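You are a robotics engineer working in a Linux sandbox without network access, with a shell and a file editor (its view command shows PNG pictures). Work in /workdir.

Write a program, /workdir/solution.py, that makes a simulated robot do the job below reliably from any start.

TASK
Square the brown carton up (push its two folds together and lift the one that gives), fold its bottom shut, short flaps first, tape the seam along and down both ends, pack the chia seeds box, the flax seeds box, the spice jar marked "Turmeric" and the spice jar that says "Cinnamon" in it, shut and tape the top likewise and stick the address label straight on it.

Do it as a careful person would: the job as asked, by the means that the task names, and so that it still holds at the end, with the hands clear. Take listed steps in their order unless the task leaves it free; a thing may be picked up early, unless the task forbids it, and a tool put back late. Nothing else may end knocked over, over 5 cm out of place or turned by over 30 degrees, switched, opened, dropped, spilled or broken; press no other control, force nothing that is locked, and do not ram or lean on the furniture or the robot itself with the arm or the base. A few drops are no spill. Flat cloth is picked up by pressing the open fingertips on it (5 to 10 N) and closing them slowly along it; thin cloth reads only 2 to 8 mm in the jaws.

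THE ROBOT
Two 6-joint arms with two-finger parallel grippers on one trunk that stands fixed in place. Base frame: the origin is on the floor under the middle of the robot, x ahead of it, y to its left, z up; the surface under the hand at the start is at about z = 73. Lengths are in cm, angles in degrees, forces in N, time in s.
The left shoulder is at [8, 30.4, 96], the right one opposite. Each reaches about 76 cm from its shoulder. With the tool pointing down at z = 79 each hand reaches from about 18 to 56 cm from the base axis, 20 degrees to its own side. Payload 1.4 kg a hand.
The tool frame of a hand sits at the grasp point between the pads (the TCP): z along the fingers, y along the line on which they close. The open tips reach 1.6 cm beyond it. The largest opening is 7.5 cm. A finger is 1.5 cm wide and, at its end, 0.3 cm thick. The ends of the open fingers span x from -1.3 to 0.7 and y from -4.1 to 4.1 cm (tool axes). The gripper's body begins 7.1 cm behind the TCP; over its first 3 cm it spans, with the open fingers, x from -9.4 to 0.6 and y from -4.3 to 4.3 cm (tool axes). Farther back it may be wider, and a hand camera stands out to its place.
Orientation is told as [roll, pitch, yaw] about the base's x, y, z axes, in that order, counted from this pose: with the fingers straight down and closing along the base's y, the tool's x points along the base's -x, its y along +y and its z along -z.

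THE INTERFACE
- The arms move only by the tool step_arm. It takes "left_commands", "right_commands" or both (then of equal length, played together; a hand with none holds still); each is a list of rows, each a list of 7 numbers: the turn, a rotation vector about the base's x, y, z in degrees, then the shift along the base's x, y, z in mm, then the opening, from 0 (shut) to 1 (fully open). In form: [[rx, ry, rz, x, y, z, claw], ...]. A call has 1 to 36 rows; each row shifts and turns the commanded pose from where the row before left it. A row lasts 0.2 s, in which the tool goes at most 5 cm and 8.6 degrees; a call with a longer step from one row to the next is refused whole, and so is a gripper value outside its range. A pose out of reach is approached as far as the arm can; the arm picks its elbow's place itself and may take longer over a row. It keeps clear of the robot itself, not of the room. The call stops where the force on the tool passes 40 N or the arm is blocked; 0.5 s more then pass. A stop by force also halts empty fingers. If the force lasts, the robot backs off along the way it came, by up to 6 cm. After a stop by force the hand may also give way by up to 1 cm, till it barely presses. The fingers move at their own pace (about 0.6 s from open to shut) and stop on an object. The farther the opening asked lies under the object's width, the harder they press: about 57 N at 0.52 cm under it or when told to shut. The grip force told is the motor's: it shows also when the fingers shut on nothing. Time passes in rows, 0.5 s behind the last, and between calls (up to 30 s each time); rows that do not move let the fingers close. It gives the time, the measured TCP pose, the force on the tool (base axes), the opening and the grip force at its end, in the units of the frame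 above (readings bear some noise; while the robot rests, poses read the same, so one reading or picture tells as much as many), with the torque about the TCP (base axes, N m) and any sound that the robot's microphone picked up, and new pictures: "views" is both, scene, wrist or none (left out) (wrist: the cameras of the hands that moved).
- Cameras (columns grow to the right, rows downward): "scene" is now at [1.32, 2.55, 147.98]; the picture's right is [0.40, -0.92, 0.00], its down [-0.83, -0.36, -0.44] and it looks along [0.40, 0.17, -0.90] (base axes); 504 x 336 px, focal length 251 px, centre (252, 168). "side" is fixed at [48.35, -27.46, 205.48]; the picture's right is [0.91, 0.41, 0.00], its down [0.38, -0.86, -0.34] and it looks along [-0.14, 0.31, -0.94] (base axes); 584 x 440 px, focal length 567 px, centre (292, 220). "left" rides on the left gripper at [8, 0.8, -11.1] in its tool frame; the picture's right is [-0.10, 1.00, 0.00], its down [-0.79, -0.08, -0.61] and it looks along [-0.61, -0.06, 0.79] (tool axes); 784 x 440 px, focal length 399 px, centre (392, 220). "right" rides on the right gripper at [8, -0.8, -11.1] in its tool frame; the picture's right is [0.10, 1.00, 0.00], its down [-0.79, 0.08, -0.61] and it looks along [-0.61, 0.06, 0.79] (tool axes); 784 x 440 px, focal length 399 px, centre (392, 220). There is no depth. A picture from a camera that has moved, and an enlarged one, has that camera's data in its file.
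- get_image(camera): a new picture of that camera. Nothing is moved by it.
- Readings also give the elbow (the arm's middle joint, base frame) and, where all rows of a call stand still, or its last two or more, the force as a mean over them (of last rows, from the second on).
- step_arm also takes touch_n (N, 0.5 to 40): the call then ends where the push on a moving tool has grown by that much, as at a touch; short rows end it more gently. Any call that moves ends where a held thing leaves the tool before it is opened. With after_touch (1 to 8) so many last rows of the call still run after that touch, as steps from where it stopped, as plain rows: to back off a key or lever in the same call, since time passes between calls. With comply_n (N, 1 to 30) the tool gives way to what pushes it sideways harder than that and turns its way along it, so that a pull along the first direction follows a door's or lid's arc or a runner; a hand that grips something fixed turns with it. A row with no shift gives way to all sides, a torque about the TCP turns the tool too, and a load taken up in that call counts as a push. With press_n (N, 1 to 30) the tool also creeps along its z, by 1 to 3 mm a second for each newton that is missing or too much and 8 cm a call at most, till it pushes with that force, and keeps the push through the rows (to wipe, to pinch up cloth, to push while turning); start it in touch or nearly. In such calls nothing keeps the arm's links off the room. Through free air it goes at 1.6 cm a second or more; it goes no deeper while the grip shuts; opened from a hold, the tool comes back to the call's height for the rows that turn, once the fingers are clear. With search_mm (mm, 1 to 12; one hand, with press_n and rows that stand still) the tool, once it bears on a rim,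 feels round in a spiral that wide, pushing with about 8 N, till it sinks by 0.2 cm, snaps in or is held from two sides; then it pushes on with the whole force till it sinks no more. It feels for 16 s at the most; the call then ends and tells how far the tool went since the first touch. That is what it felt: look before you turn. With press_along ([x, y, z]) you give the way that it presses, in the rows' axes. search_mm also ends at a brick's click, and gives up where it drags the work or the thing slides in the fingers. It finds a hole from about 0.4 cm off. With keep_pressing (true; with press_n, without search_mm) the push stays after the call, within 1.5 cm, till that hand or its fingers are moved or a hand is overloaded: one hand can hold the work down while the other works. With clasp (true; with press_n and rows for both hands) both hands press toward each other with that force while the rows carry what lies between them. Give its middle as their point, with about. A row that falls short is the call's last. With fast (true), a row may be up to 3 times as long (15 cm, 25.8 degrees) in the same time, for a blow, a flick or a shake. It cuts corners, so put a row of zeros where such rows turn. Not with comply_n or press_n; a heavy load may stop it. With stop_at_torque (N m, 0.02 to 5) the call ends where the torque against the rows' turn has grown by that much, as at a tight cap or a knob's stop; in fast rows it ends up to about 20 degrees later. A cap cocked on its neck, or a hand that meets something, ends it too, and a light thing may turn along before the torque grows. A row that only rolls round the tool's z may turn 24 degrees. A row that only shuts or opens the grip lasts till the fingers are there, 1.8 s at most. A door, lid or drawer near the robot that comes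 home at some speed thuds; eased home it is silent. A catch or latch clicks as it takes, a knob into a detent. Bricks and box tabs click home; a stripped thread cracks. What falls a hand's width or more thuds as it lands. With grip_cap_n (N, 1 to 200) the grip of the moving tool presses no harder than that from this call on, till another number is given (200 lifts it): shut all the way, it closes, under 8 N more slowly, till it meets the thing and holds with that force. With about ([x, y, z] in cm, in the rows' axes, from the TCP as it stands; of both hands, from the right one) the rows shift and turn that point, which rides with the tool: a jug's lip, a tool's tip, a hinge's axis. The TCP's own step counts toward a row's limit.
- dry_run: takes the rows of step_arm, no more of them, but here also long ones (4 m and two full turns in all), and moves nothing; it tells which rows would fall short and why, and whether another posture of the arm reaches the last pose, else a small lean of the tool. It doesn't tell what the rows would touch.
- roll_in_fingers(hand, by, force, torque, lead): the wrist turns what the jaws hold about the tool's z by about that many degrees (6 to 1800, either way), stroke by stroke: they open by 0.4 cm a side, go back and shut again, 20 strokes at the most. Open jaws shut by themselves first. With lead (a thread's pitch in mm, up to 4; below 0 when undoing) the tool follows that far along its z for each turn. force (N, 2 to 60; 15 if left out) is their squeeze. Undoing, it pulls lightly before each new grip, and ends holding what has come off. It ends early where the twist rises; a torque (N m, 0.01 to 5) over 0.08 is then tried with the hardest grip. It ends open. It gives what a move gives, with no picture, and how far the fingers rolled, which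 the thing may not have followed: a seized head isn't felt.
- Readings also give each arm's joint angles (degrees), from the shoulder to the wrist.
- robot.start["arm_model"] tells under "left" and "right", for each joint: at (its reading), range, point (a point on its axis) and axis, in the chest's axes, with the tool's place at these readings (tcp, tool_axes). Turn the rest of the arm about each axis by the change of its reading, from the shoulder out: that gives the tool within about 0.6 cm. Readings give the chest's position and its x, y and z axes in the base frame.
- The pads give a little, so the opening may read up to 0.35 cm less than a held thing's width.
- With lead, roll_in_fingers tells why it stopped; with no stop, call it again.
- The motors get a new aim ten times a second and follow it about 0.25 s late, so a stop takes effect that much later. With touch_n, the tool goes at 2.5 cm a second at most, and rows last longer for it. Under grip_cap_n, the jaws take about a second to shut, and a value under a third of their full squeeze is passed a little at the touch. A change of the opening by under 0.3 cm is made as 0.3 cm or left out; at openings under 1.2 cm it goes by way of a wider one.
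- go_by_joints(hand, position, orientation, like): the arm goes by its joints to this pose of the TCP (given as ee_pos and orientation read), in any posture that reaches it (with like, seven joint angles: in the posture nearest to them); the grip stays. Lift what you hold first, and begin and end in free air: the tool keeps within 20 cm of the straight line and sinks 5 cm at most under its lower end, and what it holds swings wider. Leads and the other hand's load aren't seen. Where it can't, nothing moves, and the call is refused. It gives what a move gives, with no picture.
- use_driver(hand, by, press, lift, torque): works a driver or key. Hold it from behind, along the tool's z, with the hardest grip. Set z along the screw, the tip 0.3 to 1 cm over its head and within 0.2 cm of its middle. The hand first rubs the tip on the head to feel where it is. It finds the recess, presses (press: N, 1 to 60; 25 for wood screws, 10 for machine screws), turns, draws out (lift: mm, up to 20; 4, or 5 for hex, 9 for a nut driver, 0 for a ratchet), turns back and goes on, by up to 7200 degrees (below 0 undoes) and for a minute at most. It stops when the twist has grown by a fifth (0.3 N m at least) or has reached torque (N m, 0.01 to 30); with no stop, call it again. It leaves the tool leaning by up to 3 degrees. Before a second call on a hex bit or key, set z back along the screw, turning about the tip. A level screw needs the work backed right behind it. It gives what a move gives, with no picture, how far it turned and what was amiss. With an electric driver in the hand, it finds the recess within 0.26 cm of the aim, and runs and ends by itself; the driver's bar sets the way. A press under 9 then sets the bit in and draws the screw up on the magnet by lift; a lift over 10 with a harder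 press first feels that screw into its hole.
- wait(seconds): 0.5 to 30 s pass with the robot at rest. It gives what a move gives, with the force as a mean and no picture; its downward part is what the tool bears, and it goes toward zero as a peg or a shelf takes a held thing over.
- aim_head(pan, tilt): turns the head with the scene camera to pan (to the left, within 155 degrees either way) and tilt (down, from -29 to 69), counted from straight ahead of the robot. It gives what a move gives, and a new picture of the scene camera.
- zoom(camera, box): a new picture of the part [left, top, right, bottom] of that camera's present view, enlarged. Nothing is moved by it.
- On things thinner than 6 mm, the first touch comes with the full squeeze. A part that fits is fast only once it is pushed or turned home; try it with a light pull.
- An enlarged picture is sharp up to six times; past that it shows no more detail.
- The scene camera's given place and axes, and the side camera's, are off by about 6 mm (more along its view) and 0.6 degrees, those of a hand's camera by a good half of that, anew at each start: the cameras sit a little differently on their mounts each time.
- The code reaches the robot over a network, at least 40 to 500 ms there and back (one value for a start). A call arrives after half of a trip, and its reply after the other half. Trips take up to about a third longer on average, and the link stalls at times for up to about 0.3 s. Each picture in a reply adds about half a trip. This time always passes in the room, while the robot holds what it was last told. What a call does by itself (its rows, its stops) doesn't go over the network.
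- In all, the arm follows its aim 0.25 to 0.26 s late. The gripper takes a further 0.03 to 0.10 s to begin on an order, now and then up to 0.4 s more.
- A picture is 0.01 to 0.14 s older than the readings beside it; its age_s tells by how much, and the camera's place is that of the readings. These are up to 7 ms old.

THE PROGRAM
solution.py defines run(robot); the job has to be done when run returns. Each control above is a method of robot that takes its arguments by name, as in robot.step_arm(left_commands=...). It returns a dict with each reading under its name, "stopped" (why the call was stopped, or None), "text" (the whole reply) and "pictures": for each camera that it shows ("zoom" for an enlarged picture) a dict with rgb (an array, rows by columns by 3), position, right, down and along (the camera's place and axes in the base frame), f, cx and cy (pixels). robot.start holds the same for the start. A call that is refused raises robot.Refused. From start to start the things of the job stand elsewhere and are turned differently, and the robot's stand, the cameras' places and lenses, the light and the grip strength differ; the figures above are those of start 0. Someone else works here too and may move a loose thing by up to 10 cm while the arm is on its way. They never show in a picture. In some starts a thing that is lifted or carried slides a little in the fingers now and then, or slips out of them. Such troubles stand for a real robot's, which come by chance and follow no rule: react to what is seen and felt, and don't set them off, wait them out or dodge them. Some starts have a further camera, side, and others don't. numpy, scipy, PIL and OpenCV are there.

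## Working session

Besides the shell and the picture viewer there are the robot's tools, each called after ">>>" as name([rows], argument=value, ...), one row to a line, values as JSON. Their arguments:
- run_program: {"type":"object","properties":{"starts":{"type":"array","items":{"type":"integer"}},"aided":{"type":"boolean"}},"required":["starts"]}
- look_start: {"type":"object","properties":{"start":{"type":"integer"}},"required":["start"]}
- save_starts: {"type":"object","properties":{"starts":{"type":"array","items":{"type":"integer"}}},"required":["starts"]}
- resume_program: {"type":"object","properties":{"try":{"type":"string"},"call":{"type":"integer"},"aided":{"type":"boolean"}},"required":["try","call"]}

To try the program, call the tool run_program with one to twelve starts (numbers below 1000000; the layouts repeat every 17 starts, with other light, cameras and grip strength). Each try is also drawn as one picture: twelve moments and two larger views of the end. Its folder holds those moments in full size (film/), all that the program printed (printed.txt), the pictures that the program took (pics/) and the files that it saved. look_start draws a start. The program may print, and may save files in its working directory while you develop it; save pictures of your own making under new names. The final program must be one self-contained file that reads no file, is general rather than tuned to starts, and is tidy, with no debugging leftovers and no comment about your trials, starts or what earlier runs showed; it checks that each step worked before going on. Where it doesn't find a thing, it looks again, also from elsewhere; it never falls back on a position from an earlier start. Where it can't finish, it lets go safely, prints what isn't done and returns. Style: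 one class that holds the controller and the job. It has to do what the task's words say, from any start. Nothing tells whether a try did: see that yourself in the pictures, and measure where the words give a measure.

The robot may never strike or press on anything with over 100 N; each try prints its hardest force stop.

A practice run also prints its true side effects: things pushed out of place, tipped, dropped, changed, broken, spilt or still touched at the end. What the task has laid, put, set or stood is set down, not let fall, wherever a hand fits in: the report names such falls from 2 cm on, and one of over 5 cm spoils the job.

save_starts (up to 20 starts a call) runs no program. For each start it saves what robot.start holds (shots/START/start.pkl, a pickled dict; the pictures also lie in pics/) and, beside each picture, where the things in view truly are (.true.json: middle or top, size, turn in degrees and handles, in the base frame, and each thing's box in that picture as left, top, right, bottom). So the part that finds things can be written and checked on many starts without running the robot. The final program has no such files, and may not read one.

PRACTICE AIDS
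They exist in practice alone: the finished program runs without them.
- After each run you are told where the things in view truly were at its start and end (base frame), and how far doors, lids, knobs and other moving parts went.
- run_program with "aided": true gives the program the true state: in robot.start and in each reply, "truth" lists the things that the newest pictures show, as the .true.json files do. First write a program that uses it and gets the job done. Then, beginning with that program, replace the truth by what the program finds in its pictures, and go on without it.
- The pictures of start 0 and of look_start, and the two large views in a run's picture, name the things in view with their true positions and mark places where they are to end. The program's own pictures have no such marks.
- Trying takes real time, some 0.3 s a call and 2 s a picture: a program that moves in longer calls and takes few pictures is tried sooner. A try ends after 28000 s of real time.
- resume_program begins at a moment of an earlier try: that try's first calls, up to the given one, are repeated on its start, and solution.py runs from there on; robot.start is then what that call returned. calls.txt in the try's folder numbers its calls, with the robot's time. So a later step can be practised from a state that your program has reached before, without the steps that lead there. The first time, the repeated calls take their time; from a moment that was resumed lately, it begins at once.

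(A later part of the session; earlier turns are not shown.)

View /workdir/start0/pics/000_side.png

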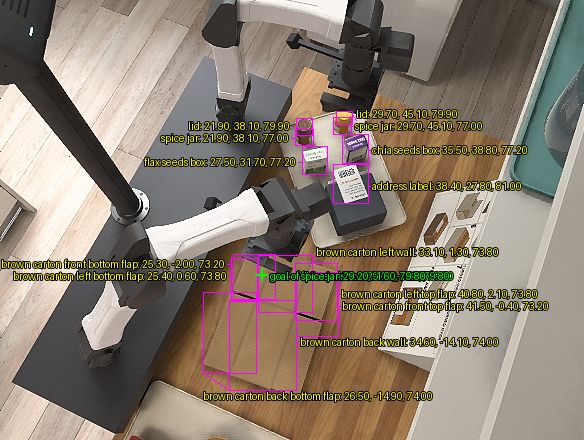

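```bash
cd /workdir && for f in e8 e12 e13 e14 e16 e21 e22 e23 e24 e25; do echo "#### $f"; cat exp/$f.py; done
```

```text
#### e8
def run(robot):
    b=Bot(robot); b.tr=[]
    c=np.array([47.2,-14.4,73]); ya=math.radians(-86.3); e=np.array([math.cos(ya),math.sin(ya),0]); n=np.cross(Z,e)
    L=c-9*e; Rr=c+22*e; mid=c+6*e+[0,0,5]
    tip=lambda h: b.pose(h)[0]+1.6*b.pose(h)[1][:,2]
    R={'left':frame(unit(.25*e+.3*n-.92*Z),y=-n),'right':frame(-Z+.05*e,x=-e)}
    if R['left'][:,0]@e>0: R['left']=R['left']@np.diag([-1,-1,1])
    at=lambda h,T,F=(0,0,0):(T-1.6*R[h][:,2],R[h],np.array(F,float))
    def walls():
        b.call('get_image',camera='scene')
        print('   ',[(t['name'][13:],t.get('now',t['centre'])) for t in b.tr if t['name'].endswith(('left wall','carton'))])
    b.path({h:[(b.cmd[h][0]+6*Z,b.cmd[h][1])] for h in R})
    S=L+9*e-11.1*n
    b.path({'left':[at('left',S+4*Z)],'right':[at('right',Rr+1.3*e+6*Z)]},grip={'right':1})
    for k in range(8):
        b.path({'left':[at('left',S+1.8*Z),at('left',S+.6*Z),at('left',S+.3*Z,-2*Z)]},step=.5,hold=2)
        t=tip('left'); print('probe n %.2f h %.2f'%((t-c)@n,t[2]-73))
        if t[2]-73<.8: break
        b.path({'left':[at('left',S+1.8*Z)]},step=.7); S=S-.2*n
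    b.path({'left':[at('left',S+.3*Z,-12*Z)],'right':[at('right',Rr+1.3*e+.0*Z)]},hold=2,step=1); b.show('pin'); b.snap(mid)
    P0=Rr+.2*Z+.7*e
    for th in (2,6,10,15,20,28,36):
        t=math.radians(th)
        b.path({'right':[at('right',P0-13*(1-math.cos(t))*e+13*(math.sin(t)-.035)*Z,-6*e)]},step=.5,hold=2); b.show(f'arc {th}')
        walls()
    b.snap(mid)
    b.path({'right':[at('right',tip('right')+3*e)]},step=1,hold=4); walls()
    b.path({'left':[at('left',S+.2*Z),at('left',S-2*n+2*Z)]},hold=4); walls(); b.call('wait',seconds=10); walls()
#### e12
def run(robot):
    b=Bot(robot); b.tr=[]
    c=np.array([47.2,-13.8,73]); ya=math.radians(-86.3); e=np.array([math.cos(ya),math.sin(ya),0]); n=np.cross(Z,e)
    L=c-9*e; mid=c+2*e+[0,0,5]
    tip=lambda h: b.pose(h)[0]+1.6*b.pose(h)[1][:,2]
    R={h:b.cmd[h][1] for h in ('left','right')}
    at=lambda h,T,F=(0,0,0):(T-1.6*R[h][:,2],R[h],np.array(F,float))
    def walls():
        b.call('get_image',camera='scene'); b.carton()
    arc=lambda th,dz=-.5: L+19*e+13*(math.cos(math.radians(th))*e+math.sin(math.radians(th))*Z)+dz*Z
    b.path({'right':[at('right',arc(42),-5*e)]},step=1,hold=1); walls()
    b.path({'right':[at('right',arc(30),-3*e),at('right',arc(18)+1*e)]},step=1,hold=1); walls()
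    S=L+10*e-12*n
    b.path({'left':[at('left',tip('left')),at('left',S+1.5*Z)]},step=1)
    R['left']=rot(e,23)@R['left']; print(R['left'][:,2])
    S=L+10*e-10.5*n
    b.path({'left':[at('left',S-2*n+1.5*Z),at('left',S+1.3*Z),at('left',S+.4*Z),at('left',S+.4*Z,-12*Z)]},step=1,hold=1); b.show('pin')
    b.path({'right':[at('right',arc(th),-3*e) for th in range(20,61,5)]},step=1,hold=1); b.show('60'); walls()
    b.path({'right':[at('right',arc(th,-1),-3*e) for th in range(65,91,5)]},step=1,hold=1); b.show('90'); walls(); b.snap(mid)
    for top in (105,111):
        b.path({'right':[at('right',arc(th,-1),-3*e) for th in (95,100,top)]},step=1,hold=2); b.show(str(top)); walls()
        b.path({'right':[at('right',arc(th,-1)) for th in (100,90,80)]},step=1,hold=2); walls()
    b.snap(mid)
    b.path({'left':[at('left',S+.4*Z),at('left',S-3*n+3*Z)]},step=1,hold=1); walls(); b.save()
#### e13
def run(robot):
    b=Bot(robot); b.tr=[]
    c=np.array([47.3,-13.5,73]); ya=math.radians(-84); e=np.array([math.cos(ya),math.sin(ya),0]); n=np.cross(Z,e)
    L=c-9*e; mid=c+2*e+[0,0,5]
    tip=lambda h: b.pose(h)[0]+1.6*b.pose(h)[1][:,2]
    R={h:b.cmd[h][1] for h in ('left','right')}
    at=lambda h,T,F=(0,0,0):(T-1.6*R[h][:,2],R[h],np.array(F,float))
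    def walls(tag=''):
        b.call('get_image',camera='scene'); print(tag,[t['now'] for t in b.tr if t['name'].endswith('right wall')],b.force('right'),b.last['clock'])
    arc=lambda th,dz=-.5: L+19*e+13*(math.cos(math.radians(th))*e+math.sin(math.radians(th))*Z)+dz*Z
    def back(top):
        b.path({'right':[at('right',arc(th,-1.5)) for th in range(top,29,-10)]+[at('right',arc(25,-1.5)+1.5*e)]},step=2.5,hold=2); walls('   rest')
    def fwd(top):
        b.path({'right':[at('right',arc(th,-1.5),-2*e) for th in range(30,top+1,10)]},step=2.5,hold=2); walls('at')
    back(100)
    for top,w in ((90,10),(90,30),(90,60),(110,0),(110,10),(110,60),(120,0),(120,10),(120,30)):
        fwd(top)
        while w>0: b.call('wait',seconds=min(30,w)); w-=30
        back(top)
    b.call('wait',seconds=30); walls('later'); b.call('wait',seconds=30); walls('later'); b.save()
#### e14
def run(robot):
    b=Bot(robot); b.tr=[]
    c=np.array([47.3,-13.3,73]); ya=math.radians(-83); e=np.array([math.cos(ya),math.sin(ya),0]); n=np.cross(Z,e)
    tip=lambda h: tipof(b,h)
    R={h:b.cmd[h][1] for h in ('left','right')}
    at=lambda h,T,F=(0,0,0):(T-1.6*R[h][:,2],R[h],np.array(F,float))
    S=tip('left')
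    b.path({'left':[at('left',S+.2*Z),at('left',S-4*n+3*Z),at('left',S-6*n+16*Z)],'right':[at('right',tip('right')+k*Z) for k in (0,5,12)]},step=2,grip={'right':0})
    sg={'left':-1,'right':1}; H=list(sg)
    for h in H: R[h]=frame(-sg[h]*.62*e-.78*Z+.15*n,x=-n)@rot(Z,15*sg[h])
    A=c-3.5*n+6.85*Z; d=.5; F=6
    def two(pts,gap,F): return {h:[at(h,P+sg[h]*((9.33+gap)*e+d*rot(e,-t)@Z),-sg[h]*F*e) for P,t in pts] for h in H}
    b.path(two([(A+10*Z-9*n,0),(A+10*Z,0),(A,0)],2,0),hold=1)
    b.path(two([(A,0)],.25,0),step=.7); b.path(two([(A,0)],.25,F),hold=2); walls(b,'axle')
    arm=lambda t: rot(e,-t)@(-15.15*n+6.85*Z)
    e=-Y; n=X
    P0=np.array([44,-14,73.])
    b.path(two([(A+.5*Z,0),(P0+arm(0)+.5*Z,0)],.25,F),step=1.5,hold=1); walls(b,'back')
    b.path(two([(P0+arm(t)-.3*Z,t) for t in range(0,51,10)],.25,F),step=1,hold=1); walls(b,'50')
    P1=np.array([32,-14,73.])
    b.path(two([(P0+arm(50)+1.5*Z,50),(P1+arm(50)+1.5*Z,50)],.25,F),step=1.5,hold=1); walls(b,'carried')
    b.path(two([(P1+arm(t)-.3*Z,t) for t in range(50,91,10)],.25,F),step=1,hold=1); walls(b,'90')
    P=P1+arm(90)
    b.path(two([(P,90)],.25,0),hold=1); b.path(two([(P,90)],2.5,0),hold=1); walls(b,'free'); b.save()
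#### e16
def run(robot):
    b=Bot(robot); b.tr=[]
    c=np.array([37.6,-14,89.2]); ya=math.radians(-87); e=np.array([math.cos(ya),math.sin(ya),0]); n=np.cross(Z,e)
    tip=lambda h: tipof(b,h)
    R={h:b.cmd[h][1] for h in ('left','right')}
    at=lambda h,T,F=(0,0,0):(T-1.6*R[h][:,2],R[h],np.array(F,float))
    sg={'left':-1,'right':1}; H=list(sg); S=lambda a:math.sin(math.radians(a)); C=lambda a:math.cos(math.radians(a))
    def arc(out,half,a,r=5.3,dz=0): return c+dz*Z+out*half+r*(-S(a)*out+C(a)*Z)+.7*(C(a)*out+S(a)*Z)
    sh=lambda h,a: arc(sg[h]*e,9,a,dz=-.35)
    for h in H: R[h]=near(b,h,[sh(h,a) for a in (-20,0,90,135)]+[c+sg[h]*5*e+9*Z],frame(-sg[h]*S(35)*e-C(35)*Z+.15*n,x=sg[h]*e))
    b.path({h:[at(h,sh(h,-25))] for h in H},hold=1)
    nf=lambda out,a,F: -F*min(1,a/20)*(C(a)*out+S(a)*Z)
    for seg in ((0,10,20,30,45,60,75,90,105),(120,),(135,)):
        b.path({h:[at(h,sh(h,a),nf(sg[h]*e,a,4.5)) for a in seg] for h in H},step=1,hold=1); walls(b,seg[-1])
    b.call('wait',seconds=7); b.snap(c)
    b.path({h:[at(h,sh(h,a)) for a in (120,105,90,75)]+[at(h,c+sg[h]*5*e+9*Z)] for h in H},step=1.5,hold=1); walls(b,'short free')
    lo=lambda h,a: arc(sg[h]*n,6.5,a,r=5.0)+sg[h]*1.0*e
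    for h in H: R[h]=near(b,h,[lo(h,a) for a in (-25,0,90)]+[lo(h,-25)+5*Z],frame(-sg[h]*S(50)*e-C(50)*Z+.15*n,x=sg[h]*e))
    b.path({h:[at(h,lo(h,-25)+5*Z),at(h,lo(h,-25))] for h in H},hold=1)
    for seg in ((0,10,20),(30,45),(60,75),(90,),(100,)):
        b.path({h:[at(h,lo(h,a),nf(sg[h]*n,a,6)) for a in seg] for h in H},step=1,hold=1); walls(b,seg[-1])
    b.call('wait',seconds=7); b.snap(c)
    b.path({h:[at(h,lo(h,a)) for a in (75,60,45,30)]+[at(h,lo(h,30)+4*Z+sg[h]*6*e)] for h in H},step=1.5,hold=1); walls(b,'long free'); b.snap(c); b.save()
#### e21
def run(robot):
    b=Bot(robot); b.tr=[]
    c=np.array([37.6,-13.7,89.2]); ya=math.radians(-86); e=np.array([math.cos(ya),math.sin(ya),0]); n=np.cross(Z,e)
    b.path({h:[tipw(b.cmd[h][1],tipof(b,h)+SG[h]*9*e+3*Z)] for h in H})
    for h,side,L,cam in (('right',1,59,1),('left',-1,66,-1)):
        s=SG[h]; z=-s*S(L)*e-C(L)*Z; R0=frame(z,x=cam*(-s*C(L)*e+S(L)*Z))
        hinge=c+side*6.5*n+s*6.8*e; p0=hinge+side*.17*n+3.6*Z
        b.grip[h]=.55; b.swing(h,p0+5.5*Z,R0); b.go(h,p0,step=1.5,hold=1)
        b.go(h,g=0,hold=5,grip_cap_n=25); walls(b,'pinched'); b.snap(c)
        def at(a,M,D):
            Q=rot(side*e,a); p=hinge+Q@(p0-hinge); F=-D*Z
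            return p,Q@R0,np.r_[F,(side*e*M+np.cross(hinge-p,F))/100]
        b.path({h:[at(0,0,6)]+[at(a,35,6) for a in (15,30,45)]},hold=1); walls(b,45)
        b.path({h:[at(a,35,6) for a in (60,75)]},hold=1); walls(b,75); b.snap(c); b.call('wait',seconds=5); walls(b,75)
        b.path({h:[at(60,15,3),at(45,0,0)]},hold=1); b.go(h,g=.3,hold=2); p,R=b.cmd[h]; b.go(h,p-8*R[:,2]); walls(b,'free'); b.save()
    b.snap(c); b.save()
#### e22
def run(robot):
    b=Bot(robot); b.tr=[]
    c=np.array([37.7,-14.3,89.55]); ya=math.radians(-88); e=np.array([math.cos(ya),math.sin(ya),0]); n=np.cross(Z,e)
    G=rot(Z,1); gc=np.array([48.7,-49.9,76.4]); t=20
    Rl=rot(Y,-t)@DOWN@np.diag([-1,-1,1]); tcp=np.array([-5.8,-2.0,-.2]); piv=np.array([2,.5,0])
    for a in range(0,60,2):
        if b.joints('right',gc+G@tcp,rot(Z,a)@G@Rl)[1]>4: break
    G2=rot(Z,a)@G; Rg=G2@Rl; pg=gc+G@tcp; gc2=gc+G@piv-G2@piv
    b.grip['right']=1; b.swing('right',np.array([45,-42,100.]),frame([.7,.2,-.6],x=Y),grip_cap_n=200); b.swing('right',pg+12*Z,Rg); b.go('right',pg+4*Z,hold=1)
    b.go('right',pg,step=1,hold=1)
    b.go('right',g=.65,hold=2); b.go('right',gc2+G2@tcp,g=.5,step=.7,hold=1)
    b.go('right',g=0,hold=5,views='wrist'); b.show('shut',['right']); b.snap(gc); T=(b.truth('red tape gun') or [dict(yaw=a+1,centre=gc2)])[0]; print(T)
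    G2=rot(Z,T['yaw']); gc2=np.array(T['centre'])
    p,Rr=b.pose('right'); b.mem['gR']=Rr.T@G2; b.mem['gp']=Rr.T@(gc2-p); print(b.mem)
    b.carry('right',4.5,Rr.T@(gc2+G2@[1,0,0]-p))
    b.by('right',10*Z,step=1.5,hold=1); b.by('right',14*Z-5*X,step=2)
    b.swing('right',*gunpose(b,e,c+20*e+3*Z,20)[:2],hold=2); b.show('nose down',['right']); b.snap(c+15*e+8*Z); print(b.truth('red tape gun'))
    p,R=b.pose('right'); print('model centre',p+R@b.mem['gp'],R@b.mem['gR'])
    R=near(b,'left',[c-5*e,c-5*e+8*Z],frame(S(45)*e-C(45)*Z,x=-e))
    b.grip['left']=1; b.go('left',b.cmd['left'][0]+8*Z); b.swing('left',*tipw(R,c-5*e+8*Z)[:2]); b.path({'left':[tipw(R,c-5*e+4*Z)]},hold=1)
    for a,g in ((45,.9),(60,.65),(75,.5),(90,.45)):
        b.path({'left':[tipw(R,c-5*e+(4.6*C(a)+.3)*Z,-16*S(a)*Z)]},grip={'left':g},hold=1)
    walls(b,'held'); b.snap(c); b.save()
    def look(tag): print(f'[{b.n}]',tag,rol(b),b.force('right'),noise(b)); b.snap(rol(b)+2*Z-3*e,half=60); b.carton(); b.save()
    W=lambda z,F=0,g=20,d=0:gunpose(b,e,c+(10.4+d)*e+z*Z,g,-F*e)
    b.path({'right':[W(-4.5,d=3)]},hold=1); look('before')
    b.path({'right':[W(-4.5),W(-4.5,5)]},hold=3,step=1); look('wall')
    b.path({'right':[W(-.5,5)]},hold=2,step=.6); look('wall top')
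    b.path({'right':[gunpose(b,e,c+9.3*e+1.05*(C(a)*e+S(a)*Z),20,-5*C(a)*e-9*S(a)*Z) for a in (30,60,90)]+[gunpose(b,e,c+6*e+1.05*Z,15,-9*Z)]},hold=2,step=.6); look('top')
    b.path({'right':[gunpose(b,e,c+1*e+1.05*Z,15,-9*Z)]},hold=2,step=.6); look('top 2')
    b.call('get_image',camera='side'); b.save()
#### e23
def run(robot):
    b=Bot(robot); b.tr=[]
    c=np.array([37.7,-14.3,89.4]); ya=math.radians(-88); e=np.array([math.cos(ya),math.sin(ya),0]); n=np.cross(Z,e)
    def look(tag,snap=True):
        d=rol(b)-c; print(f'[{b.n}]',tag,np.array([d@e,d@n,d[2]]),b.force('right'),noise(b),end='')
        if snap: b.snap(rol(b)+2*Z,half=60)
        b.carton(); b.save()
    T=lambda u,z,g,Fe=0,Fz=0:gunpose(b,e,c+u*e+z*Z,g,Fe*e+Fz*Z)
    b.path({'right':[T(10.1,1.,20,-2,1),T(9.6,1.8,20,0,1),T(8,1.6,20,-1),T(8,1.05,20,-1,-6)]},hold=2,step=.6); look('top')
    b.path({'right':[T(4,1.05,15,-1,-6)]},hold=2,step=.6); look('top 4')
    b.path({'right':[T(1,1.05,15,-1,-6)]},hold=2,step=.6); look('top 1')
    b.go('left',F=0*Z); b.by('left',4*Z-3*e,hold=2); look('left off'); b.by('left',6*Z-18*e-8*n)
    b.path({'right':[T(-7.5,1.05,0,-1,-6)]},hold=2,step=.6); look('top -7.5')
    b.path({'right':[T(-8,1.05,-60,0,-6)]},hold=2,step=.6,turn=4); look('turned')
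    b.call('get_image',camera='side'); b.save()
#### e24
def run(robot):
    b=Bot(robot); b.tr=[]
    c=np.array([37.7,-14.3,89.4]); ya=math.radians(-88); e=np.array([math.cos(ya),math.sin(ya),0]); n=np.cross(Z,e)
    def look(tag):
        d=rol(b)-c; print(f'[{b.n}]',tag,np.array([d@e,d@n,d[2]]),b.force('right'),noise(b),end='')
        b.snap(c-11*e,half=45); b.carton(); b.save()
    T=lambda u,z,g,Fe=0,Fz=0:gunpose(b,e,c+u*e+z*Z,g,Fe*e+Fz*Z)
    b.swing('left',np.array([25,40,100.]),DOWN)
    b.path({'right':[T(-7.5,1.3,0,-1,-1)]},hold=1)
    b.path({'right':[T(-11,1.3,0,-1)]},hold=2,step=.6); look('-11')
    b.path({'right':[T(-13.5,1.3,0,-1)]},hold=2,step=.6); look('-13.5')
    b.path({'right':[T(-13.5,-1,0,-1)]},hold=2,step=.6); look('down')
    b.path({'right':[T(-13.5,-1,25,-1)]},hold=2,step=.6); look('25')
    b.path({'right':[T(-14,2,55,-1)]},hold=2,step=.6); look('55')
    b.path({'right':[T(-14,10,20)]},hold=2,step=1); look('up')
    b.save()
#### e25
def run(robot):
    b=Bot(robot); b.tr=[]
    c=np.array([37.7,-14.3,89.4]); ya=math.radians(-88); e=np.array([math.cos(ya),math.sin(ya),0]); n=np.cross(Z,e)
    def look(tag,snap=False):
        d=rol(b)-c; print(f'[{b.n}]',tag,np.array([d@e,d@n,d[2]]),b.force('right'),noise(b),end='')
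        b.snap(c-7*e,half=50) if snap else b.call('get_image',camera='left'); print([(t['centre'],t['yaw']) for t in b.truth('brown carton')]); b.save()
    T=lambda u,z,g,Fe=0,Fz=0:gunpose(b,e,c+u*e+z*Z,g,Fe*e+Fz*Z)
    b.swing('left',np.array([25,55,100.]),rot(Z,30)@DOWN)
    b.path({'right':[T(-7.5,1.3,0,-1,-1),T(-9,2.2,0)]},hold=1)
    b.path({'right':[T(-10.5,2.2,-40)]},hold=2,step=.6); look('turned')
    b.path({'right':[T(-11.,0,-45),T(-10.5,-.7,-48)]},hold=2,step=.6); look('down')
    b.path({'right':[T(-9.,-.7,-52)]},hold=2,step=.3); look('touch')
    b.path({'right':[T(-8,-2,-58),T(-6.5,-4.7,-60)]},hold=2,step=.4); look('rolled')
    b.path({'right':[T(-6.5,-4.7,-35)]},hold=2,step=.4); look('cut')
    b.path({'right':[T(-12,-2,-35),T(-12,5,0),T(20,8,20)]},hold=2,step=2); look('away',True)
    b.save()
```

```bash
cd /workdir && df -h . /tmp | cat; du -sh runs; free -g; nproc; python3 --version; python3 -c "import cv2,scipy,numpy;print(cv2.__version__,scipy.__version__,numpy.__version__)"; ls runs/047_start3 runs/047_start3/pics | head -30; cat runs/047_start3/calls.txt | tail -5 | cut -c1-300; python3 -c "
import pickle;d=pickle.load(open('shots/3/start.pkl','rb'));print(d.keys());print(d['text'])"
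```

```text
Filesystem      Size  Used Avail Use% Mounted on
/dev/vda        252G  1.9G   80G   3% /
/dev/vda        252G  1.9G   80G   3% /
372M	runs
               total        used        free      shared  buff/cache   available
Mem:               3           0           3           0           0           3
Swap:              0           0           0
2
Python 3.13.15
4.12.0 1.16.1 2.3.5
runs/047_start3:
calls.txt
film
film.png
pics
poses.json
printed.txt
solution.py
states.json

runs/047_start3/pics:
000_left.json
000_left.png
000_right.json
000_right.png
000_scene.json
000_scene.png
000_side.json
000_side.png
001_scene.json
001_scene.png
006_scene.json
006_scene.png
007_zoom.json
007_zoom.png
009_zoom.json
009_zoom.png
012_zoom.json
012_zoom.png
5 14.2 s zoom
6 16.5 s step_arm
7 16.8 s zoom
8 23.2 s step_arm
9 23.4 s zoom
dict_keys(['stopped', 'text', 'clock', 'left_ee_pos', 'left_orientation', 'left_contact_force', 'left_ft_torque', 'left_gripper_width', 'left_grasp_force', 'left_joint angles', 'left_elbow', 'right_ee_pos', 'right_orientation', 'right_contact_force', 'right_ft_torque', 'right_gripper_width', 'right_grasp_force', 'right_joint angles', 'right_elbow', 'chest position', 'chest axes', 'head pan, tilt', 'pictures', 'arm_model'])
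clock: 0.0
left_ee_pos: [35.42, 17.72, 95.87]
left_orientation: [0.2, -0.3, 0.0]
left_contact_force: [0.5, 0.4, 0.2]
left_ft_torque: [0.02, 0.06, 0.0]
left_gripper_width: 7.49
left_grasp_force: 0.1
left_joint angles: [20.1, 19.3, 0.0, 86.7, 73.8, 90.3, 20.1]
left_elbow: [16.1, 26.3, 120.89]
right_ee_pos: [30.21, -13.88, 95.84]
right_orientation: [-0.1, 0.7, 0.0]
right_contact_force: [0.1, 0.6, -0.5]
right_ft_torque: [-0.01, 0.0, -0.01]
right_gripper_width: 7.49
right_grasp_force: 0.0
right_joint angles: [29.2, 13.0, 0.0, 95.1, 72.5, 89.7, 29.2]
right_elbow: [12.88, -26.1, 121.71]
chest position: [0.01, 0.01, 96.0]
chest axes: [[1.0, 0.0, 0.0], [0.0, 1.0, 0.0], [0.0, 0.0, 1.0]]
head pan, tilt: [1.7, 58.6]
```

```bash
cd /workdir && mkdir -p dev && cat > src/b_models.py <<'EOF'
# ---------------------------------------------------------------- the carton

# Inner measures of the carton; its frame has x along the long walls and z along the tube.
LENGTH, WIDTH, HEIGHT, BOARD, FLAP = 18., 13., 9.6, .35, 6.5
NEAR, RIGHT, FAR, LEFT = range(4)


def wall_frames(carton):
    """A frame in the middle of each wall's inner face, with x along the wall and y pointing inwards."""
    lean = WIDTH * np.array([cos(carton['skew']), sin(carton['skew']), 0])
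    first, second = np.array([(-LENGTH / 2, -WIDTH / 2, 0), (LENGTH / 2, -WIDTH / 2, 0)])
    middles = (first + second) / 2, second + lean / 2, (first + second) / 2 + lean, first + lean / 2
    headings = 0, carton['skew'], 180, carton['skew'] + 180
    return [carton['frame'] @ shift(middle) @ turn(Z, heading) for middle, heading in zip(middles, headings)]


def flap_frame(carton, wall, angle, end=1):
    """A frame in the middle of a flap's crease, with z along the flap and y off its inner face."""
    crease = HEIGHT / 2 - BOARD * (wall % 2)
    return wall_frames(carton)[wall] @ turn(Y, 90 - 90 * end) @ shift(crease * Z) @ turn(X, -np.asarray(angle))


def carton_panels(carton):
    panels = {}
    for wall, frame in enumerate(wall_frames(carton)):
        half, crease = (WIDTH if wall % 2 else LENGTH) / 2, HEIGHT / 2 - BOARD * (wall % 2)
        panels['wall', wall] = box(frame, (-half, -BOARD, -crease), (half, 0, crease))
        for name, end in (('upper', 1), ('lower', -1)):
            panels[name, wall] = box(flap_frame(carton, wall, carton[name][wall], end),
                                     (.2 - half, -BOARD, 0), (half - .2, 0, FLAP))
    return panels


EOF
cat > build <<'EOF'
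#!/usr/bin/env python3
"""build [dev/x.py [state.pkl]]: concatenates src/ (+ dev wrapper, test file, embedded state) into solution.py"""
import sys,glob,py_compile,base64,os
os.chdir('/workdir')
s=''.join(open(f).read() for f in sorted(glob.glob('src/[a-y]_*.py')))
if len(sys.argv)>1:
    st=base64.b64encode(open(sys.argv[2],'rb').read()).decode() if len(sys.argv)>2 else None
    s+='\n\nSTATE='+repr(st)+'\n'+open('dev/wrap.py').read()+'\n'+open(sys.argv[1]).read()
else: s+=open('src/z_run.py').read()
open('solution.py','w').write(s); py_compile.compile('solution.py',doraise=True)
EOF
chmod +x build
cat > S.py <<'EOF'
"""from S import * : the program's code for offline work"""
import glob as _g, sys as _s
_src=''.join(open(f).read() for f in sorted(_g.glob('/workdir/src/[a-y]_*.py')))+'\n\nSTATE=None\n'+open('/workdir/dev/wrap.py').read()
open('/tmp/S_src.py','w').write(_src)
exec(compile(_src,'/tmp/S_src.py','exec'))
import glob, json, os, sys
from PIL import Image
def loadpic(f):
    d=json.load(open(f.replace('.png','.json')))
    d={k:(np.array(v) if isinstance(v,list) else v) for k,v in d.items()}
    d['rgb']=np.array(Image.open(f).convert('RGB')); return d
def sheet(ims,cols,scale=1,out='/workdir/view/a.png'):
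    ims=[cv2.resize(i,None,fx=scale,fy=scale,interpolation=cv2.INTER_AREA if scale<1 else cv2.INTER_CUBIC) for i in ims]
    ims=[i if i.ndim==3 else np.dstack([i]*3) for i in ims]
    h=max(i.shape[0] for i in ims); w=max(i.shape[1] for i in ims); rows=-(-len(ims)//cols)
    M=np.zeros((h*rows,w*cols,3),np.uint8)
    for k,i in enumerate(ims): M[k//cols*h:k//cols*h+i.shape[0],k%cols*w:k%cols*w+i.shape[1]]=i
    Image.fromarray(M).save(out)
def label(im,t): 
    im=np.ascontiguousarray(im); cv2.putText(im,str(t),(3,22),0,.8,(0,0,0),4); cv2.putText(im,str(t),(3,22),0,.8,(255,255,0),2); return im
EOF
cat > dev/wrap.py <<'EOF'
import pickle, base64, zlib, time, traceback
np.set_printoptions(precision=2, suppress=True, linewidth=170)
def pack(o):
    if isinstance(o, dict):
        return {k: (('png', cv2.imencode('.png', v)[1].tobytes()) if k == 'rgb' else pack(v)) for k, v in o.items()}
    return type(o)(pack(v) for v in o) if isinstance(o, (list, tuple)) else o
def unpack(o):
    if isinstance(o, dict):
        return {k: (cv2.imdecode(np.frombuffer(v[1], np.uint8), 1) if k == 'rgb' else unpack(v)) for k, v in o.items()}
    return type(o)(unpack(v) for v in o) if isinstance(o, (list, tuple)) else o
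def keep(name, o): pickle.dump(pack(o), open(name + '.pkl', 'wb'))
def fetch(name): return unpack(pickle.load(open(name, 'rb')))
class Dev(CartonPacker):
    def __init__(s, robot):
        super().__init__(robot); s.n = 0; s.truth = robot.start.get('truth', []); s.t0 = time.time()
        if STATE:
            d = unpack(pickle.loads(base64.b64decode(STATE))); d.pop('reading', None); s.__dict__.update(d)
    def call(s, name, **a):
        r = super().call(name, **a); s.n += 1
        if 'truth' in r: s.truth = r['truth']
        return r
    def state(s):
        d = {k: v for k, v in s.__dict__.items() if k not in ('robot', 'truth', 't0') and not callable(v)}
        d['reading'] = {k: v for k, v in s.reading.items() if k not in ('pictures', 'truth')}
        if d['head']: d['head'] = dict(d['head'], rgb=0 * d['head']['rgb'])
        return d
    def mark(s, tag):
        keep(f'st_{s.n:04d}_{tag}', s.state()); print(f"[{s.n}] {tag} t={s.reading['clock']:.0f} real={time.time()-s.t0:.0f} cpu={time.process_time():.0f}")
    def true(s, name): return [t for t in s.truth if t['name'] == name]
    def tell(s, tag='', look=True):
        if look: s.call('get_image', camera='scene')
        print(f'[{s.n}]', tag, ' '.join((t['name'][13:].replace('bottom','B').replace('top','T').replace(' flap','').replace(' wall','W').replace(' ','')+'=%.0f'%t['now'] if 'now' in t else f"C={t['centre']} yaw {t['yaw']} tilt {t['tilt']}") for t in sorted(s.truth,key=lambda t:t['name']) if t['name'].startswith('brown') and 'inside' not in t['name'] and ('now' not in t or abs(t['now'])>1.5) and not t['name'].endswith(('back wall','left wall'))))
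EOF
cat > dev/cap.py <<'EOF'
def run(robot):
    b = Dev(robot)
    b.head = b.call('aim_head', pan=-5, tilt=63)['pictures']['scene']
    b.park(); b.mark('parked')
    o = b.overview(); keep('overview', o); b.mark('overview')
    target = np.array([42, -18, TABLE])
    keep('fine', b.photo(corners(box(np.eye(4), (22, -44, TABLE), (64, 8, TABLE + 1))), 6)); b.mark('fine')
    views = b.hand_views('left', target) + b.hand_views('right', target)
    keep('views', views); b.mark('views')
EOF
cat > tools/mock2.py <<'EOF'
"""runs solution.py against a robot that only follows its commands"""
import runpy,os,numpy as np,sys,traceback,pickle
os.makedirs('/tmp/mock',exist_ok=True); os.chdir('/tmp/mock')
g=runpy.run_path('/workdir/solution.py'); G=g['run'].__globals__; Ro=g['Rotation']; DOWN=g['DOWN']
class M:
    def __init__(s,start):
        s.st=pickle.load(open(f'/workdir/shots/{start}/start.pkl','rb')); s.t=0; s.rows=0
        s.P={h:(np.array(s.st[h+'_ee_pos']),Ro.from_euler('xyz',s.st[h+'_orientation'],degrees=True).as_matrix()@DOWN) for h in ('left','right')}; s.w={'left':7.49,'right':7.49}; s.start=s.rep()
    def rep(s):
        p=s.st['pictures']; r={'stopped':None,'text':'','truth':[],'clock':s.t,'pictures':dict(p,zoom=p['scene'])}
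        for h,(p,R) in s.P.items(): r.update({h+'_ee_pos':p,h+'_orientation':Ro.from_matrix(R@DOWN).as_euler('xyz',degrees=True),h+'_contact_force':[0,0,0],h+'_ft_torque':[0,0,0],h+'_gripper_width':s.w[h]})
        return r
    def step_arm(s,**k):
        for h in s.P:
            rows=k.get(h+'_commands',[]); assert len(rows)<=36; s.t+=.2*len(rows)
            for r in rows:
                if np.linalg.norm(r[:3])>8.6 or np.linalg.norm(r[3:6])>50: print('LONG ROW',h,r,file=sys.stderr)
                p,R=s.P[h]; s.P[h]=(p+np.array(r[3:6])/10,Ro.from_rotvec(r[:3],degrees=True).as_matrix()@R); s.w[h]=7.49*r[6]
        s.t+=.8; return s.rep()
    def __getattr__(s,n): return lambda **k:s.rep()
for st in map(int,sys.argv[1:] or [3]):
    try: g['run'](M(st)); print('mock ok',st)
    except Exception: print(st,''.join(l for l in traceback.format_exc().splitlines(True)[3:] if '^^' not in l and '~~' not in l)[-1200:])
EOF
./build dev/cap.py && time python3 tools/mock2.py 3 0 1 2
```

```text
[3] parked t=8 real=0 cpu=1
[9] overview t=8 real=0 cpu=1
[18] fine t=8 real=0 cpu=1
[39] views t=98 real=1 cpu=1
mock ok 3
[3] parked t=9 real=0 cpu=1
[12] overview t=9 real=0 cpu=1
[24] fine t=9 real=0 cpu=1
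[45] views t=98 real=1 cpu=2
mock ok 0
[3] parked t=8 real=0 cpu=2
[12] overview t=8 real=0 cpu=2
[21] fine t=8 real=0 cpu=2
[42] views t=97 real=1 cpu=2
mock ok 1
[3] parked t=8 real=0 cpu=2
[9] overview t=8 real=0 cpu=3
[13] fine t=8 real=0 cpu=3
[34] views t=97 real=0 cpu=3
mock ok 2
real	0m2.788s
user	0m2.881s
sys	0m0.168s
```

>>> run_program(starts=[3,0])

```text
start 3: the program ran to its end; ended at 109 s after 39 calls; force stops 0; side effects: none; picture: runs/048_start3/film.png
truly, at the start (base frame, cm): brown carton middle [47.2, -14.4, 73.2], turned -86.0 degrees; chia seeds box middle [43.1, 16.8, 77.2], turned -76.0 degrees; brown carton inside top [43.0, -14.6, 79.8], turned -86.0 degrees; flax seeds box middle [45.0, 6.3, 77.2], turned -85.0 degrees; spice jar middle [34.7, 15.1, 77.0], turned -70.0 degrees; spice jar middle [36.6, 4.7, 77.0], turned -88.0 degrees; address label middle [53.9, 13.5, 81.0], turned -80.0 degrees; lid middle [34.7, 15.1, 79.9], turned -70.0 degrees; lid middle [36.6, 4.7, 79.9], turned -88.0 degrees; brown carton left bottom flap middle [39.3, -12.3, 73.8], turned to 0.0 degrees (shut 90.0, open 0.0); brown carton front bottom flap middle [39.1, -14.9, 73.2], turned to 0.0 degrees (shut 90.0, open 0.0); parcel parts tray middle [47.9, 12.4, 73.4], turned -80.0 degrees; brown carton left wall middle [47.1, -11.9, 73.8], turned to 2.0 degrees (shut 90.0, open 0.0); brown carton back bottom flap middle [39.9, -27.8, 74.0], turned to 0.0 degrees (shut 90.0, open 0.0); label feeder middle [57.7, 14.1, 77.2], turned -80.0 degrees; brown carton back wall middle [48.0, -27.3, 74.0], turned to 178.0 degrees (shut 90.0, open 0.0)
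truly, at the end (base frame, cm): brown carton middle [47.2, -14.4, 73.2], turned -86.0 degrees; chia seeds box middle [43.1, 16.8, 77.2], turned -76.0 degrees; brown carton inside top [43.0, -14.6, 79.8], turned -86.0 degrees; flax seeds box middle [45.0, 6.3, 77.2], turned -85.0 degrees; spice jar middle [34.7, 15.1, 77.0], turned -70.0 degrees; spice jar middle [36.6, 4.7, 77.0], turned -88.0 degrees; address label middle [53.9, 13.5, 81.0], turned -80.0 degrees; parcel fittings tray middle [48.9, -50.4, 73.4], turned -89.0 degrees; red tape gun middle [48.7, -49.9, 76.4], turned 1.0 degrees; brown carton back bottom flap middle [39.9, -27.8, 74.0], turned to 0.0 degrees (shut 90.0, open 0.0)
truly, parts that move: brown carton left bottom flap turns from 90 (shut) to 0 (open) degrees: 0 at the start, 0 to 0 on the way, 0 at the end; brown carton front bottom flap turns from 90 (shut) to 0 (open) degrees: 0 at the start, 0 to 0 on the way, 0 at the end; brown carton left wall turns from 90 (shut) to 0 (open) degrees: 2 at the start, 2 to 2 on the way, 2 at the end; brown carton back bottom flap turns from 90 (shut) to 0 (open) degrees: 0 at the start, 0 to 0 on the way, 0 at the end; brown carton back wall turns from 90 (shut) to 0 (open) degrees: 178 at the start, 178 to 178 on the way, 178 at the end; brown carton left top flap turns from 90 (shut) to 0 (open) degrees: 0 at the start, 0 to 0 on the way, 0 at the end; brown carton front top flap turns from 90 (shut) to 0 (open) degrees: 0 at the start, 0 to 0 on the way, 0 at the end; brown carton right bottom flap turns from 90 (shut) to 0 (open) degrees: -0 at the start, -0 to -0 on the way, -0 at the end
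[3] parked t=10 real=6 cpu=1
[9] overview t=10 real=10 cpu=1
[18] fine t=10 real=14 cpu=1
[39] views t=109 real=77 cpu=2

start 0: the program ran to its end; ended at 120 s after 39 calls; force stops 0; side effects: none; picture: runs/048_start0/film.png
truly, at the start (base frame, cm): brown carton middle [33.4, -1.2, 73.2], turned -84.0 degrees; chia seeds box middle [35.5, 38.8, 77.2], turned -134.0 degrees; brown carton inside top [29.2, -1.6, 79.8], turned -84.0 degrees; flax seeds box middle [27.5, 31.7, 77.2], turned -143.0 degrees; spice jar middle [29.7, 45.1, 77.0], turned -128.0 degrees; spice jar middle [21.9, 38.1, 77.0], turned -146.0 degrees; address label middle [38.4, 27.8, 81.0], turned -138.0 degrees; brown carton left bottom flap middle [25.4, 0.6, 73.8], turned to 0.0 degrees (shut 90.0, open 0.0); brown carton left wall middle [33.1, 1.3, 73.8], turned to 2.0 degrees (shut 90.0, open 0.0); brown carton front bottom flap middle [25.3, -2.0, 73.2], turned to 0.0 degrees (shut 90.0, open 0.0); lid middle [21.9, 38.1, 79.9], turned -146.0 degrees; lid middle [29.7, 45.1, 79.9], turned -128.0 degrees; brown carton left top flap middle [40.8, 2.1, 73.8], turned to 0.0 degrees (shut 90.0, open 0.0); brown carton front top flap middle [41.5, -0.4, 73.2], turned to 0.0 degrees (shut 90.0, open 0.0); brown carton back bottom flap middle [26.5, -14.9, 74.0], turned to 0.0 degrees (shut 90.0, open 0.0); brown carton back wall middle [34.6, -14.1, 74.0], turned to 178.0 degrees (shut 90.0, open 0.0)
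truly, at the end (base frame, cm): chia seeds box middle [35.5, 38.8, 77.2], turned -134.0 degrees; brown carton inside top [29.2, -1.6, 79.8], turned -84.0 degrees; flax seeds box middle [27.5, 31.7, 77.2], turned -143.0 degrees; spice jar middle [29.7, 45.1, 77.0], turned -128.0 degrees; spice jar middle [21.9, 38.1, 77.0], turned -146.0 degrees; address label middle [38.4, 27.8, 81.0], turned -138.0 degrees; lid middle [29.7, 45.1, 79.9], turned -128.0 degrees; lid middle [21.9, 38.1, 79.9], turned -146.0 degrees; red tape gun middle [32.9, -42.2, 76.4], turned 1.0 degrees; parcel fittings tray middle [33.0, -42.7, 73.4], turned -89.0 degrees; parcel parts tray middle [34.3, 32.4, 73.4], turned -138.0 degrees; label feeder middle [40.9, 25.0, 77.2], turned -138.0 degrees
truly, parts that move: brown carton left bottom flap turns from 90 (shut) to 0 (open) degrees: 0 at the start, 0 to 0 on the way, 0 at the end; brown carton left wall turns from 90 (shut) to 0 (open) degrees: 2 at the start, 2 to 2 on the way, 2 at the end; brown carton front bottom flap turns from 90 (shut) to 0 (open) degrees: 0 at the start, 0 to 0 on the way, 0 at the end; brown carton left top flap turns from 90 (shut) to 0 (open) degrees: 0 at the start, 0 to 0 on the way, 0 at the end; brown carton front top flap turns from 90 (shut) to 0 (open) degrees: 0 at the start, 0 to 0 on the way, 0 at the end; brown carton back bottom flap turns from 90 (shut) to 0 (open) degrees: 0 at the start, 0 to 0 on the way, 0 at the end; brown carton back wall turns from 90 (shut) to 0 (open) degrees: 178 at the start, 178 to 178 on the way, 178 at the end; brown carton back top flap turns from 90 (shut) to 0 (open) degrees: 0 at the start, 0 to 0 on the way, 0 at the end
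[3] parked t=11 real=7 cpu=1
[9] overview t=11 real=11 cpu=1
[18] fine t=11 real=17 cpu=1
[39] views t=120 real=83 cpu=2
```

```bash
cd /workdir && ls -la --time-style=full-iso runs/048_start3/*.pkl runs/048_start0/*.pkl | cut -c30- && python3 -c "
from S import *
o=fetch('runs/048_start0/overview.pkl'); f=fetch('runs/048_start0/fine.pkl'); print(o['rgb'].shape,f['rgb'].shape,o['f'],f['f'])
sheet([o['rgb']],1,1.0)
v=fetch('runs/048_start0/views.pkl'); sheet([x['rgb'] for x in v],4,.45,'view/b.png')
"; cat runs/048_start0/poses.json | head -c 600
```

```text
976 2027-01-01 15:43:37.478124153 +0000 runs/048_start0/fine.pkl
807 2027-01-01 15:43:31.776855323 +0000 runs/048_start0/overview.pkl
054 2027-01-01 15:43:27.814333559 +0000 runs/048_start0/st_0003_parked.pkl
054 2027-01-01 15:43:31.779796313 +0000 runs/048_start0/st_0009_overview.pkl
054 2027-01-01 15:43:37.481780313 +0000 runs/048_start0/st_0018_fine.pkl
055 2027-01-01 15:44:43.693917216 +0000 runs/048_start0/st_0039_views.pkl
482 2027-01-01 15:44:43.688523722 +0000 runs/048_start0/views.pkl
902 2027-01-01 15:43:34.990713581 +0000 runs/048_start3/fine.pkl
413 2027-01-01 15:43:30.432681433 +0000 runs/048_start3/overview.pkl
053 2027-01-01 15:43:27.230538604 +0000 runs/048_start3/st_0003_parked.pkl
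053 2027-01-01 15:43:30.435986543 +0000 runs/048_start3/st_0009_overview.pkl
053 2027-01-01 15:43:34.995031011 +0000 runs/048_start3/st_0018_fine.pkl
050 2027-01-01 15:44:37.806120547 +0000 runs/048_start3/st_0039_views.pkl
913 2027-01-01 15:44:37.800523507 +0000 runs/048_start3/views.pkl
(666, 1500, 3) (984, 1488, 3) 752.7 1505.4cat: runs/048_start0/poses.json: No such file or directory
```

View /workdir/view/a.png

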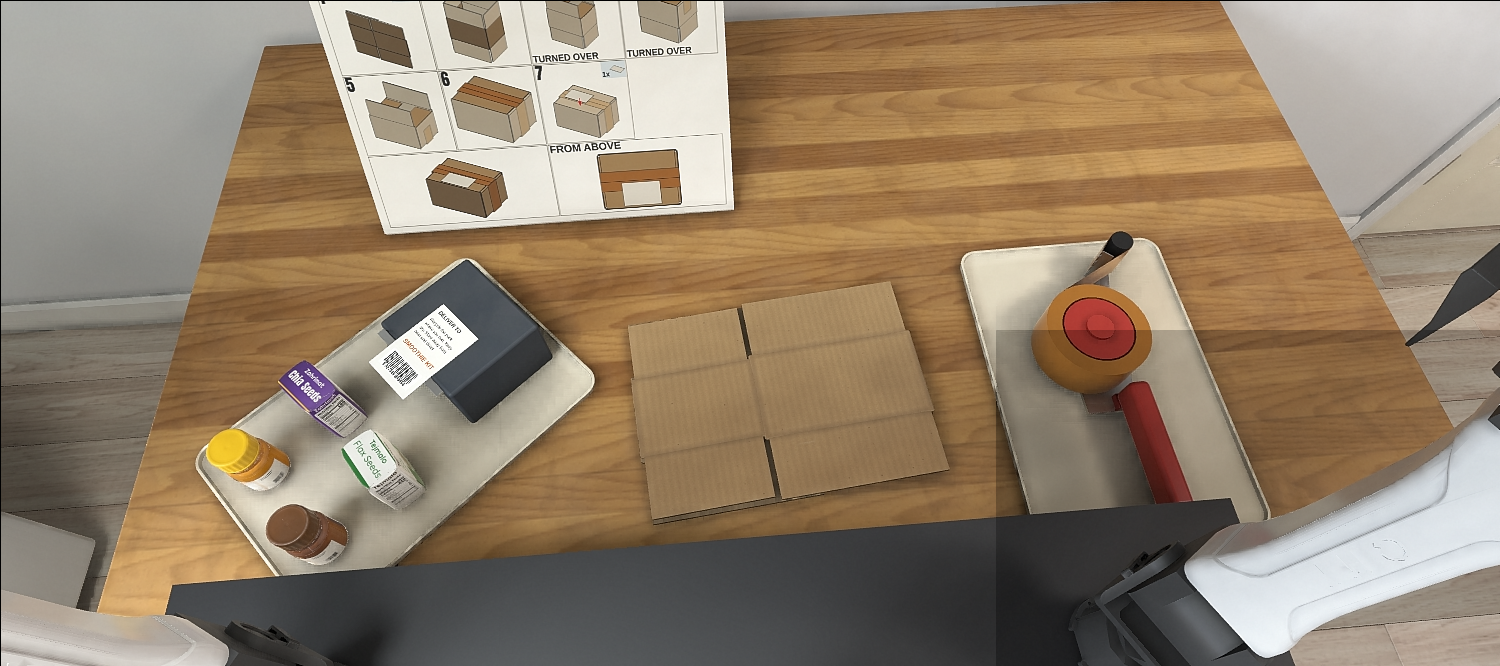

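View /workdir/view/b.png

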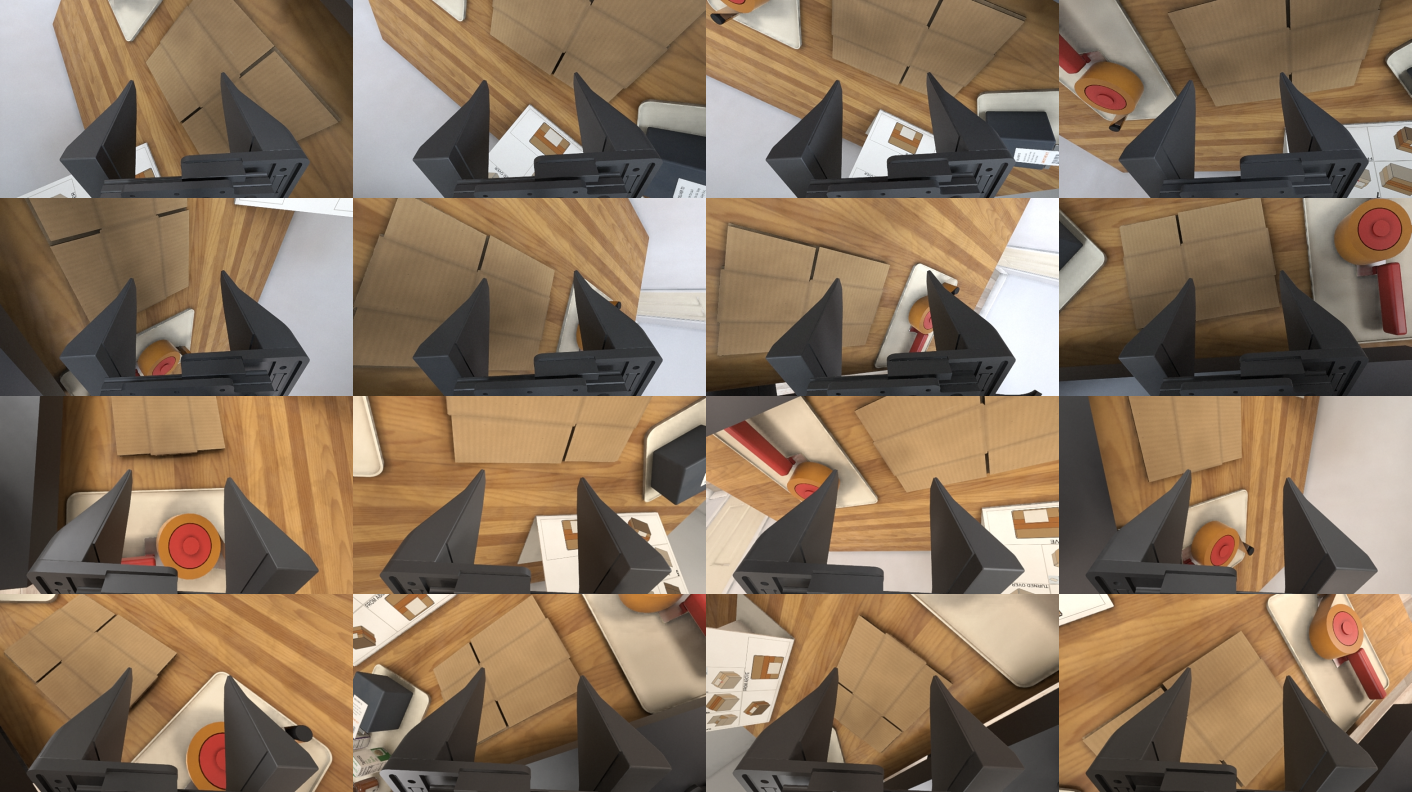

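```bash
cd /workdir && python3 - <<'EOF'
import pickle,json,glob
print({(pickle.load(open(f'shots/{s}/start.pkl','rb'))['pictures']['scene']['rgb'].shape,pickle.load(open(f'shots/{s}/start.pkl','rb'))['pictures']['left']['rgb'].shape) for s in range(17)})
for f in sorted(glob.glob('runs/048_start0/pics/*zoom.json'))[:3]: print({k:v for k,v in json.load(open(f)).items() if k in('f','cx','cy','age_s')})
s=open('src/d_capture.py').read()
a=s.index("    def photo"); b=s.index("    def overview")
s=s[:a]+'''    def photo(self, points, scale=3):
        """An enlarged picture of the head camera that shows the points, put together from tiles of equal exposure."""
        size = np.array(self.head['rgb'].shape[1::-1])
        tile, overlap = size // scale, 3
        pixels = project(self.head, points)
        low, high = np.clip(pixels.min(0), 0, size), np.clip(pixels.max(0), 0, size)
        counts = np.maximum(np.ceil((high - low - overlap) / (tile - overlap)), 1).astype(int)
        extent = np.minimum(counts * (tile - overlap) + overlap, size)
        origin = np.clip((low + high - extent) / 2, 0, size - extent).astype(int)
        image = np.full((*(extent[::-1] * scale), 3), np.nan, np.float32)
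        for index in itertools.product(*map(range, counts)):
            corner = np.minimum(index * (tile - overlap), extent - tile)
            part = self.call('zoom', camera='scene', box=np.r_[origin + corner, origin + corner + tile].tolist())
            part = cv2.resize(part['pictures']['zoom']['rgb'], tuple(tile * scale)).astype(np.float32)
            (left, top), (right, bottom) = corner * scale, (corner + tile) * scale
            window = image[top:bottom, left:right]
            shared = (window.max(-1) < 245) & (part.max(-1) < 245)
            window[:] = part * window[shared].sum(0) / part[shared].sum(0) if shared.sum() > 50 else part
        image *= min(1.6, 235 / np.percentile(image, 99.5))
        picture = dict(self.head, rgb=image.clip(0, 255).astype(np.uint8), f=self.head['f'] * scale,
                       cx=(self.head['cx'] - origin[0]) * scale, cy=(self.head['cy'] - origin[1]) * scale)
        return seen_from(picture, camera_pose(picture) @ self.head_error)

'''+s[b:]
open('src/d_capture.py','w').write(s)
EOF
cat > dev/cap.py <<'EOF'
def run(robot):
    b = Dev(robot)
    b.head = b.call('aim_head', pan=-5, tilt=63)['pictures']['scene']
    b.park()
    keep('overview', b.overview())
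    target = np.array([42, -18, TABLE])
    keep('fine', b.photo(corners(box(np.eye(4), (22, -44, TABLE), (64, 8, TABLE + 1))), 6))
    keep('views', b.hand_views('left', target) + b.hand_views('right', target)); b.mark('views')
    b.call('aim_head', pan=150, tilt=-20)
EOF
./build dev/cap.py && python3 tools/mock2.py 3
```

```text
{((336, 504, 3), (440, 784, 3))}
{'f': 752.8, 'cx': 744.0, 'cy': 342.0, 'age_s': 0.042}
{'f': 752.8, 'cx': 744.0, 'cy': 12.0, 'age_s': 0.031}
{'f': 752.8, 'cx': 246.0, 'cy': 342.0, 'age_s': 0.039}
[39] views t=98 real=1 cpu=1
mock ok 3
```

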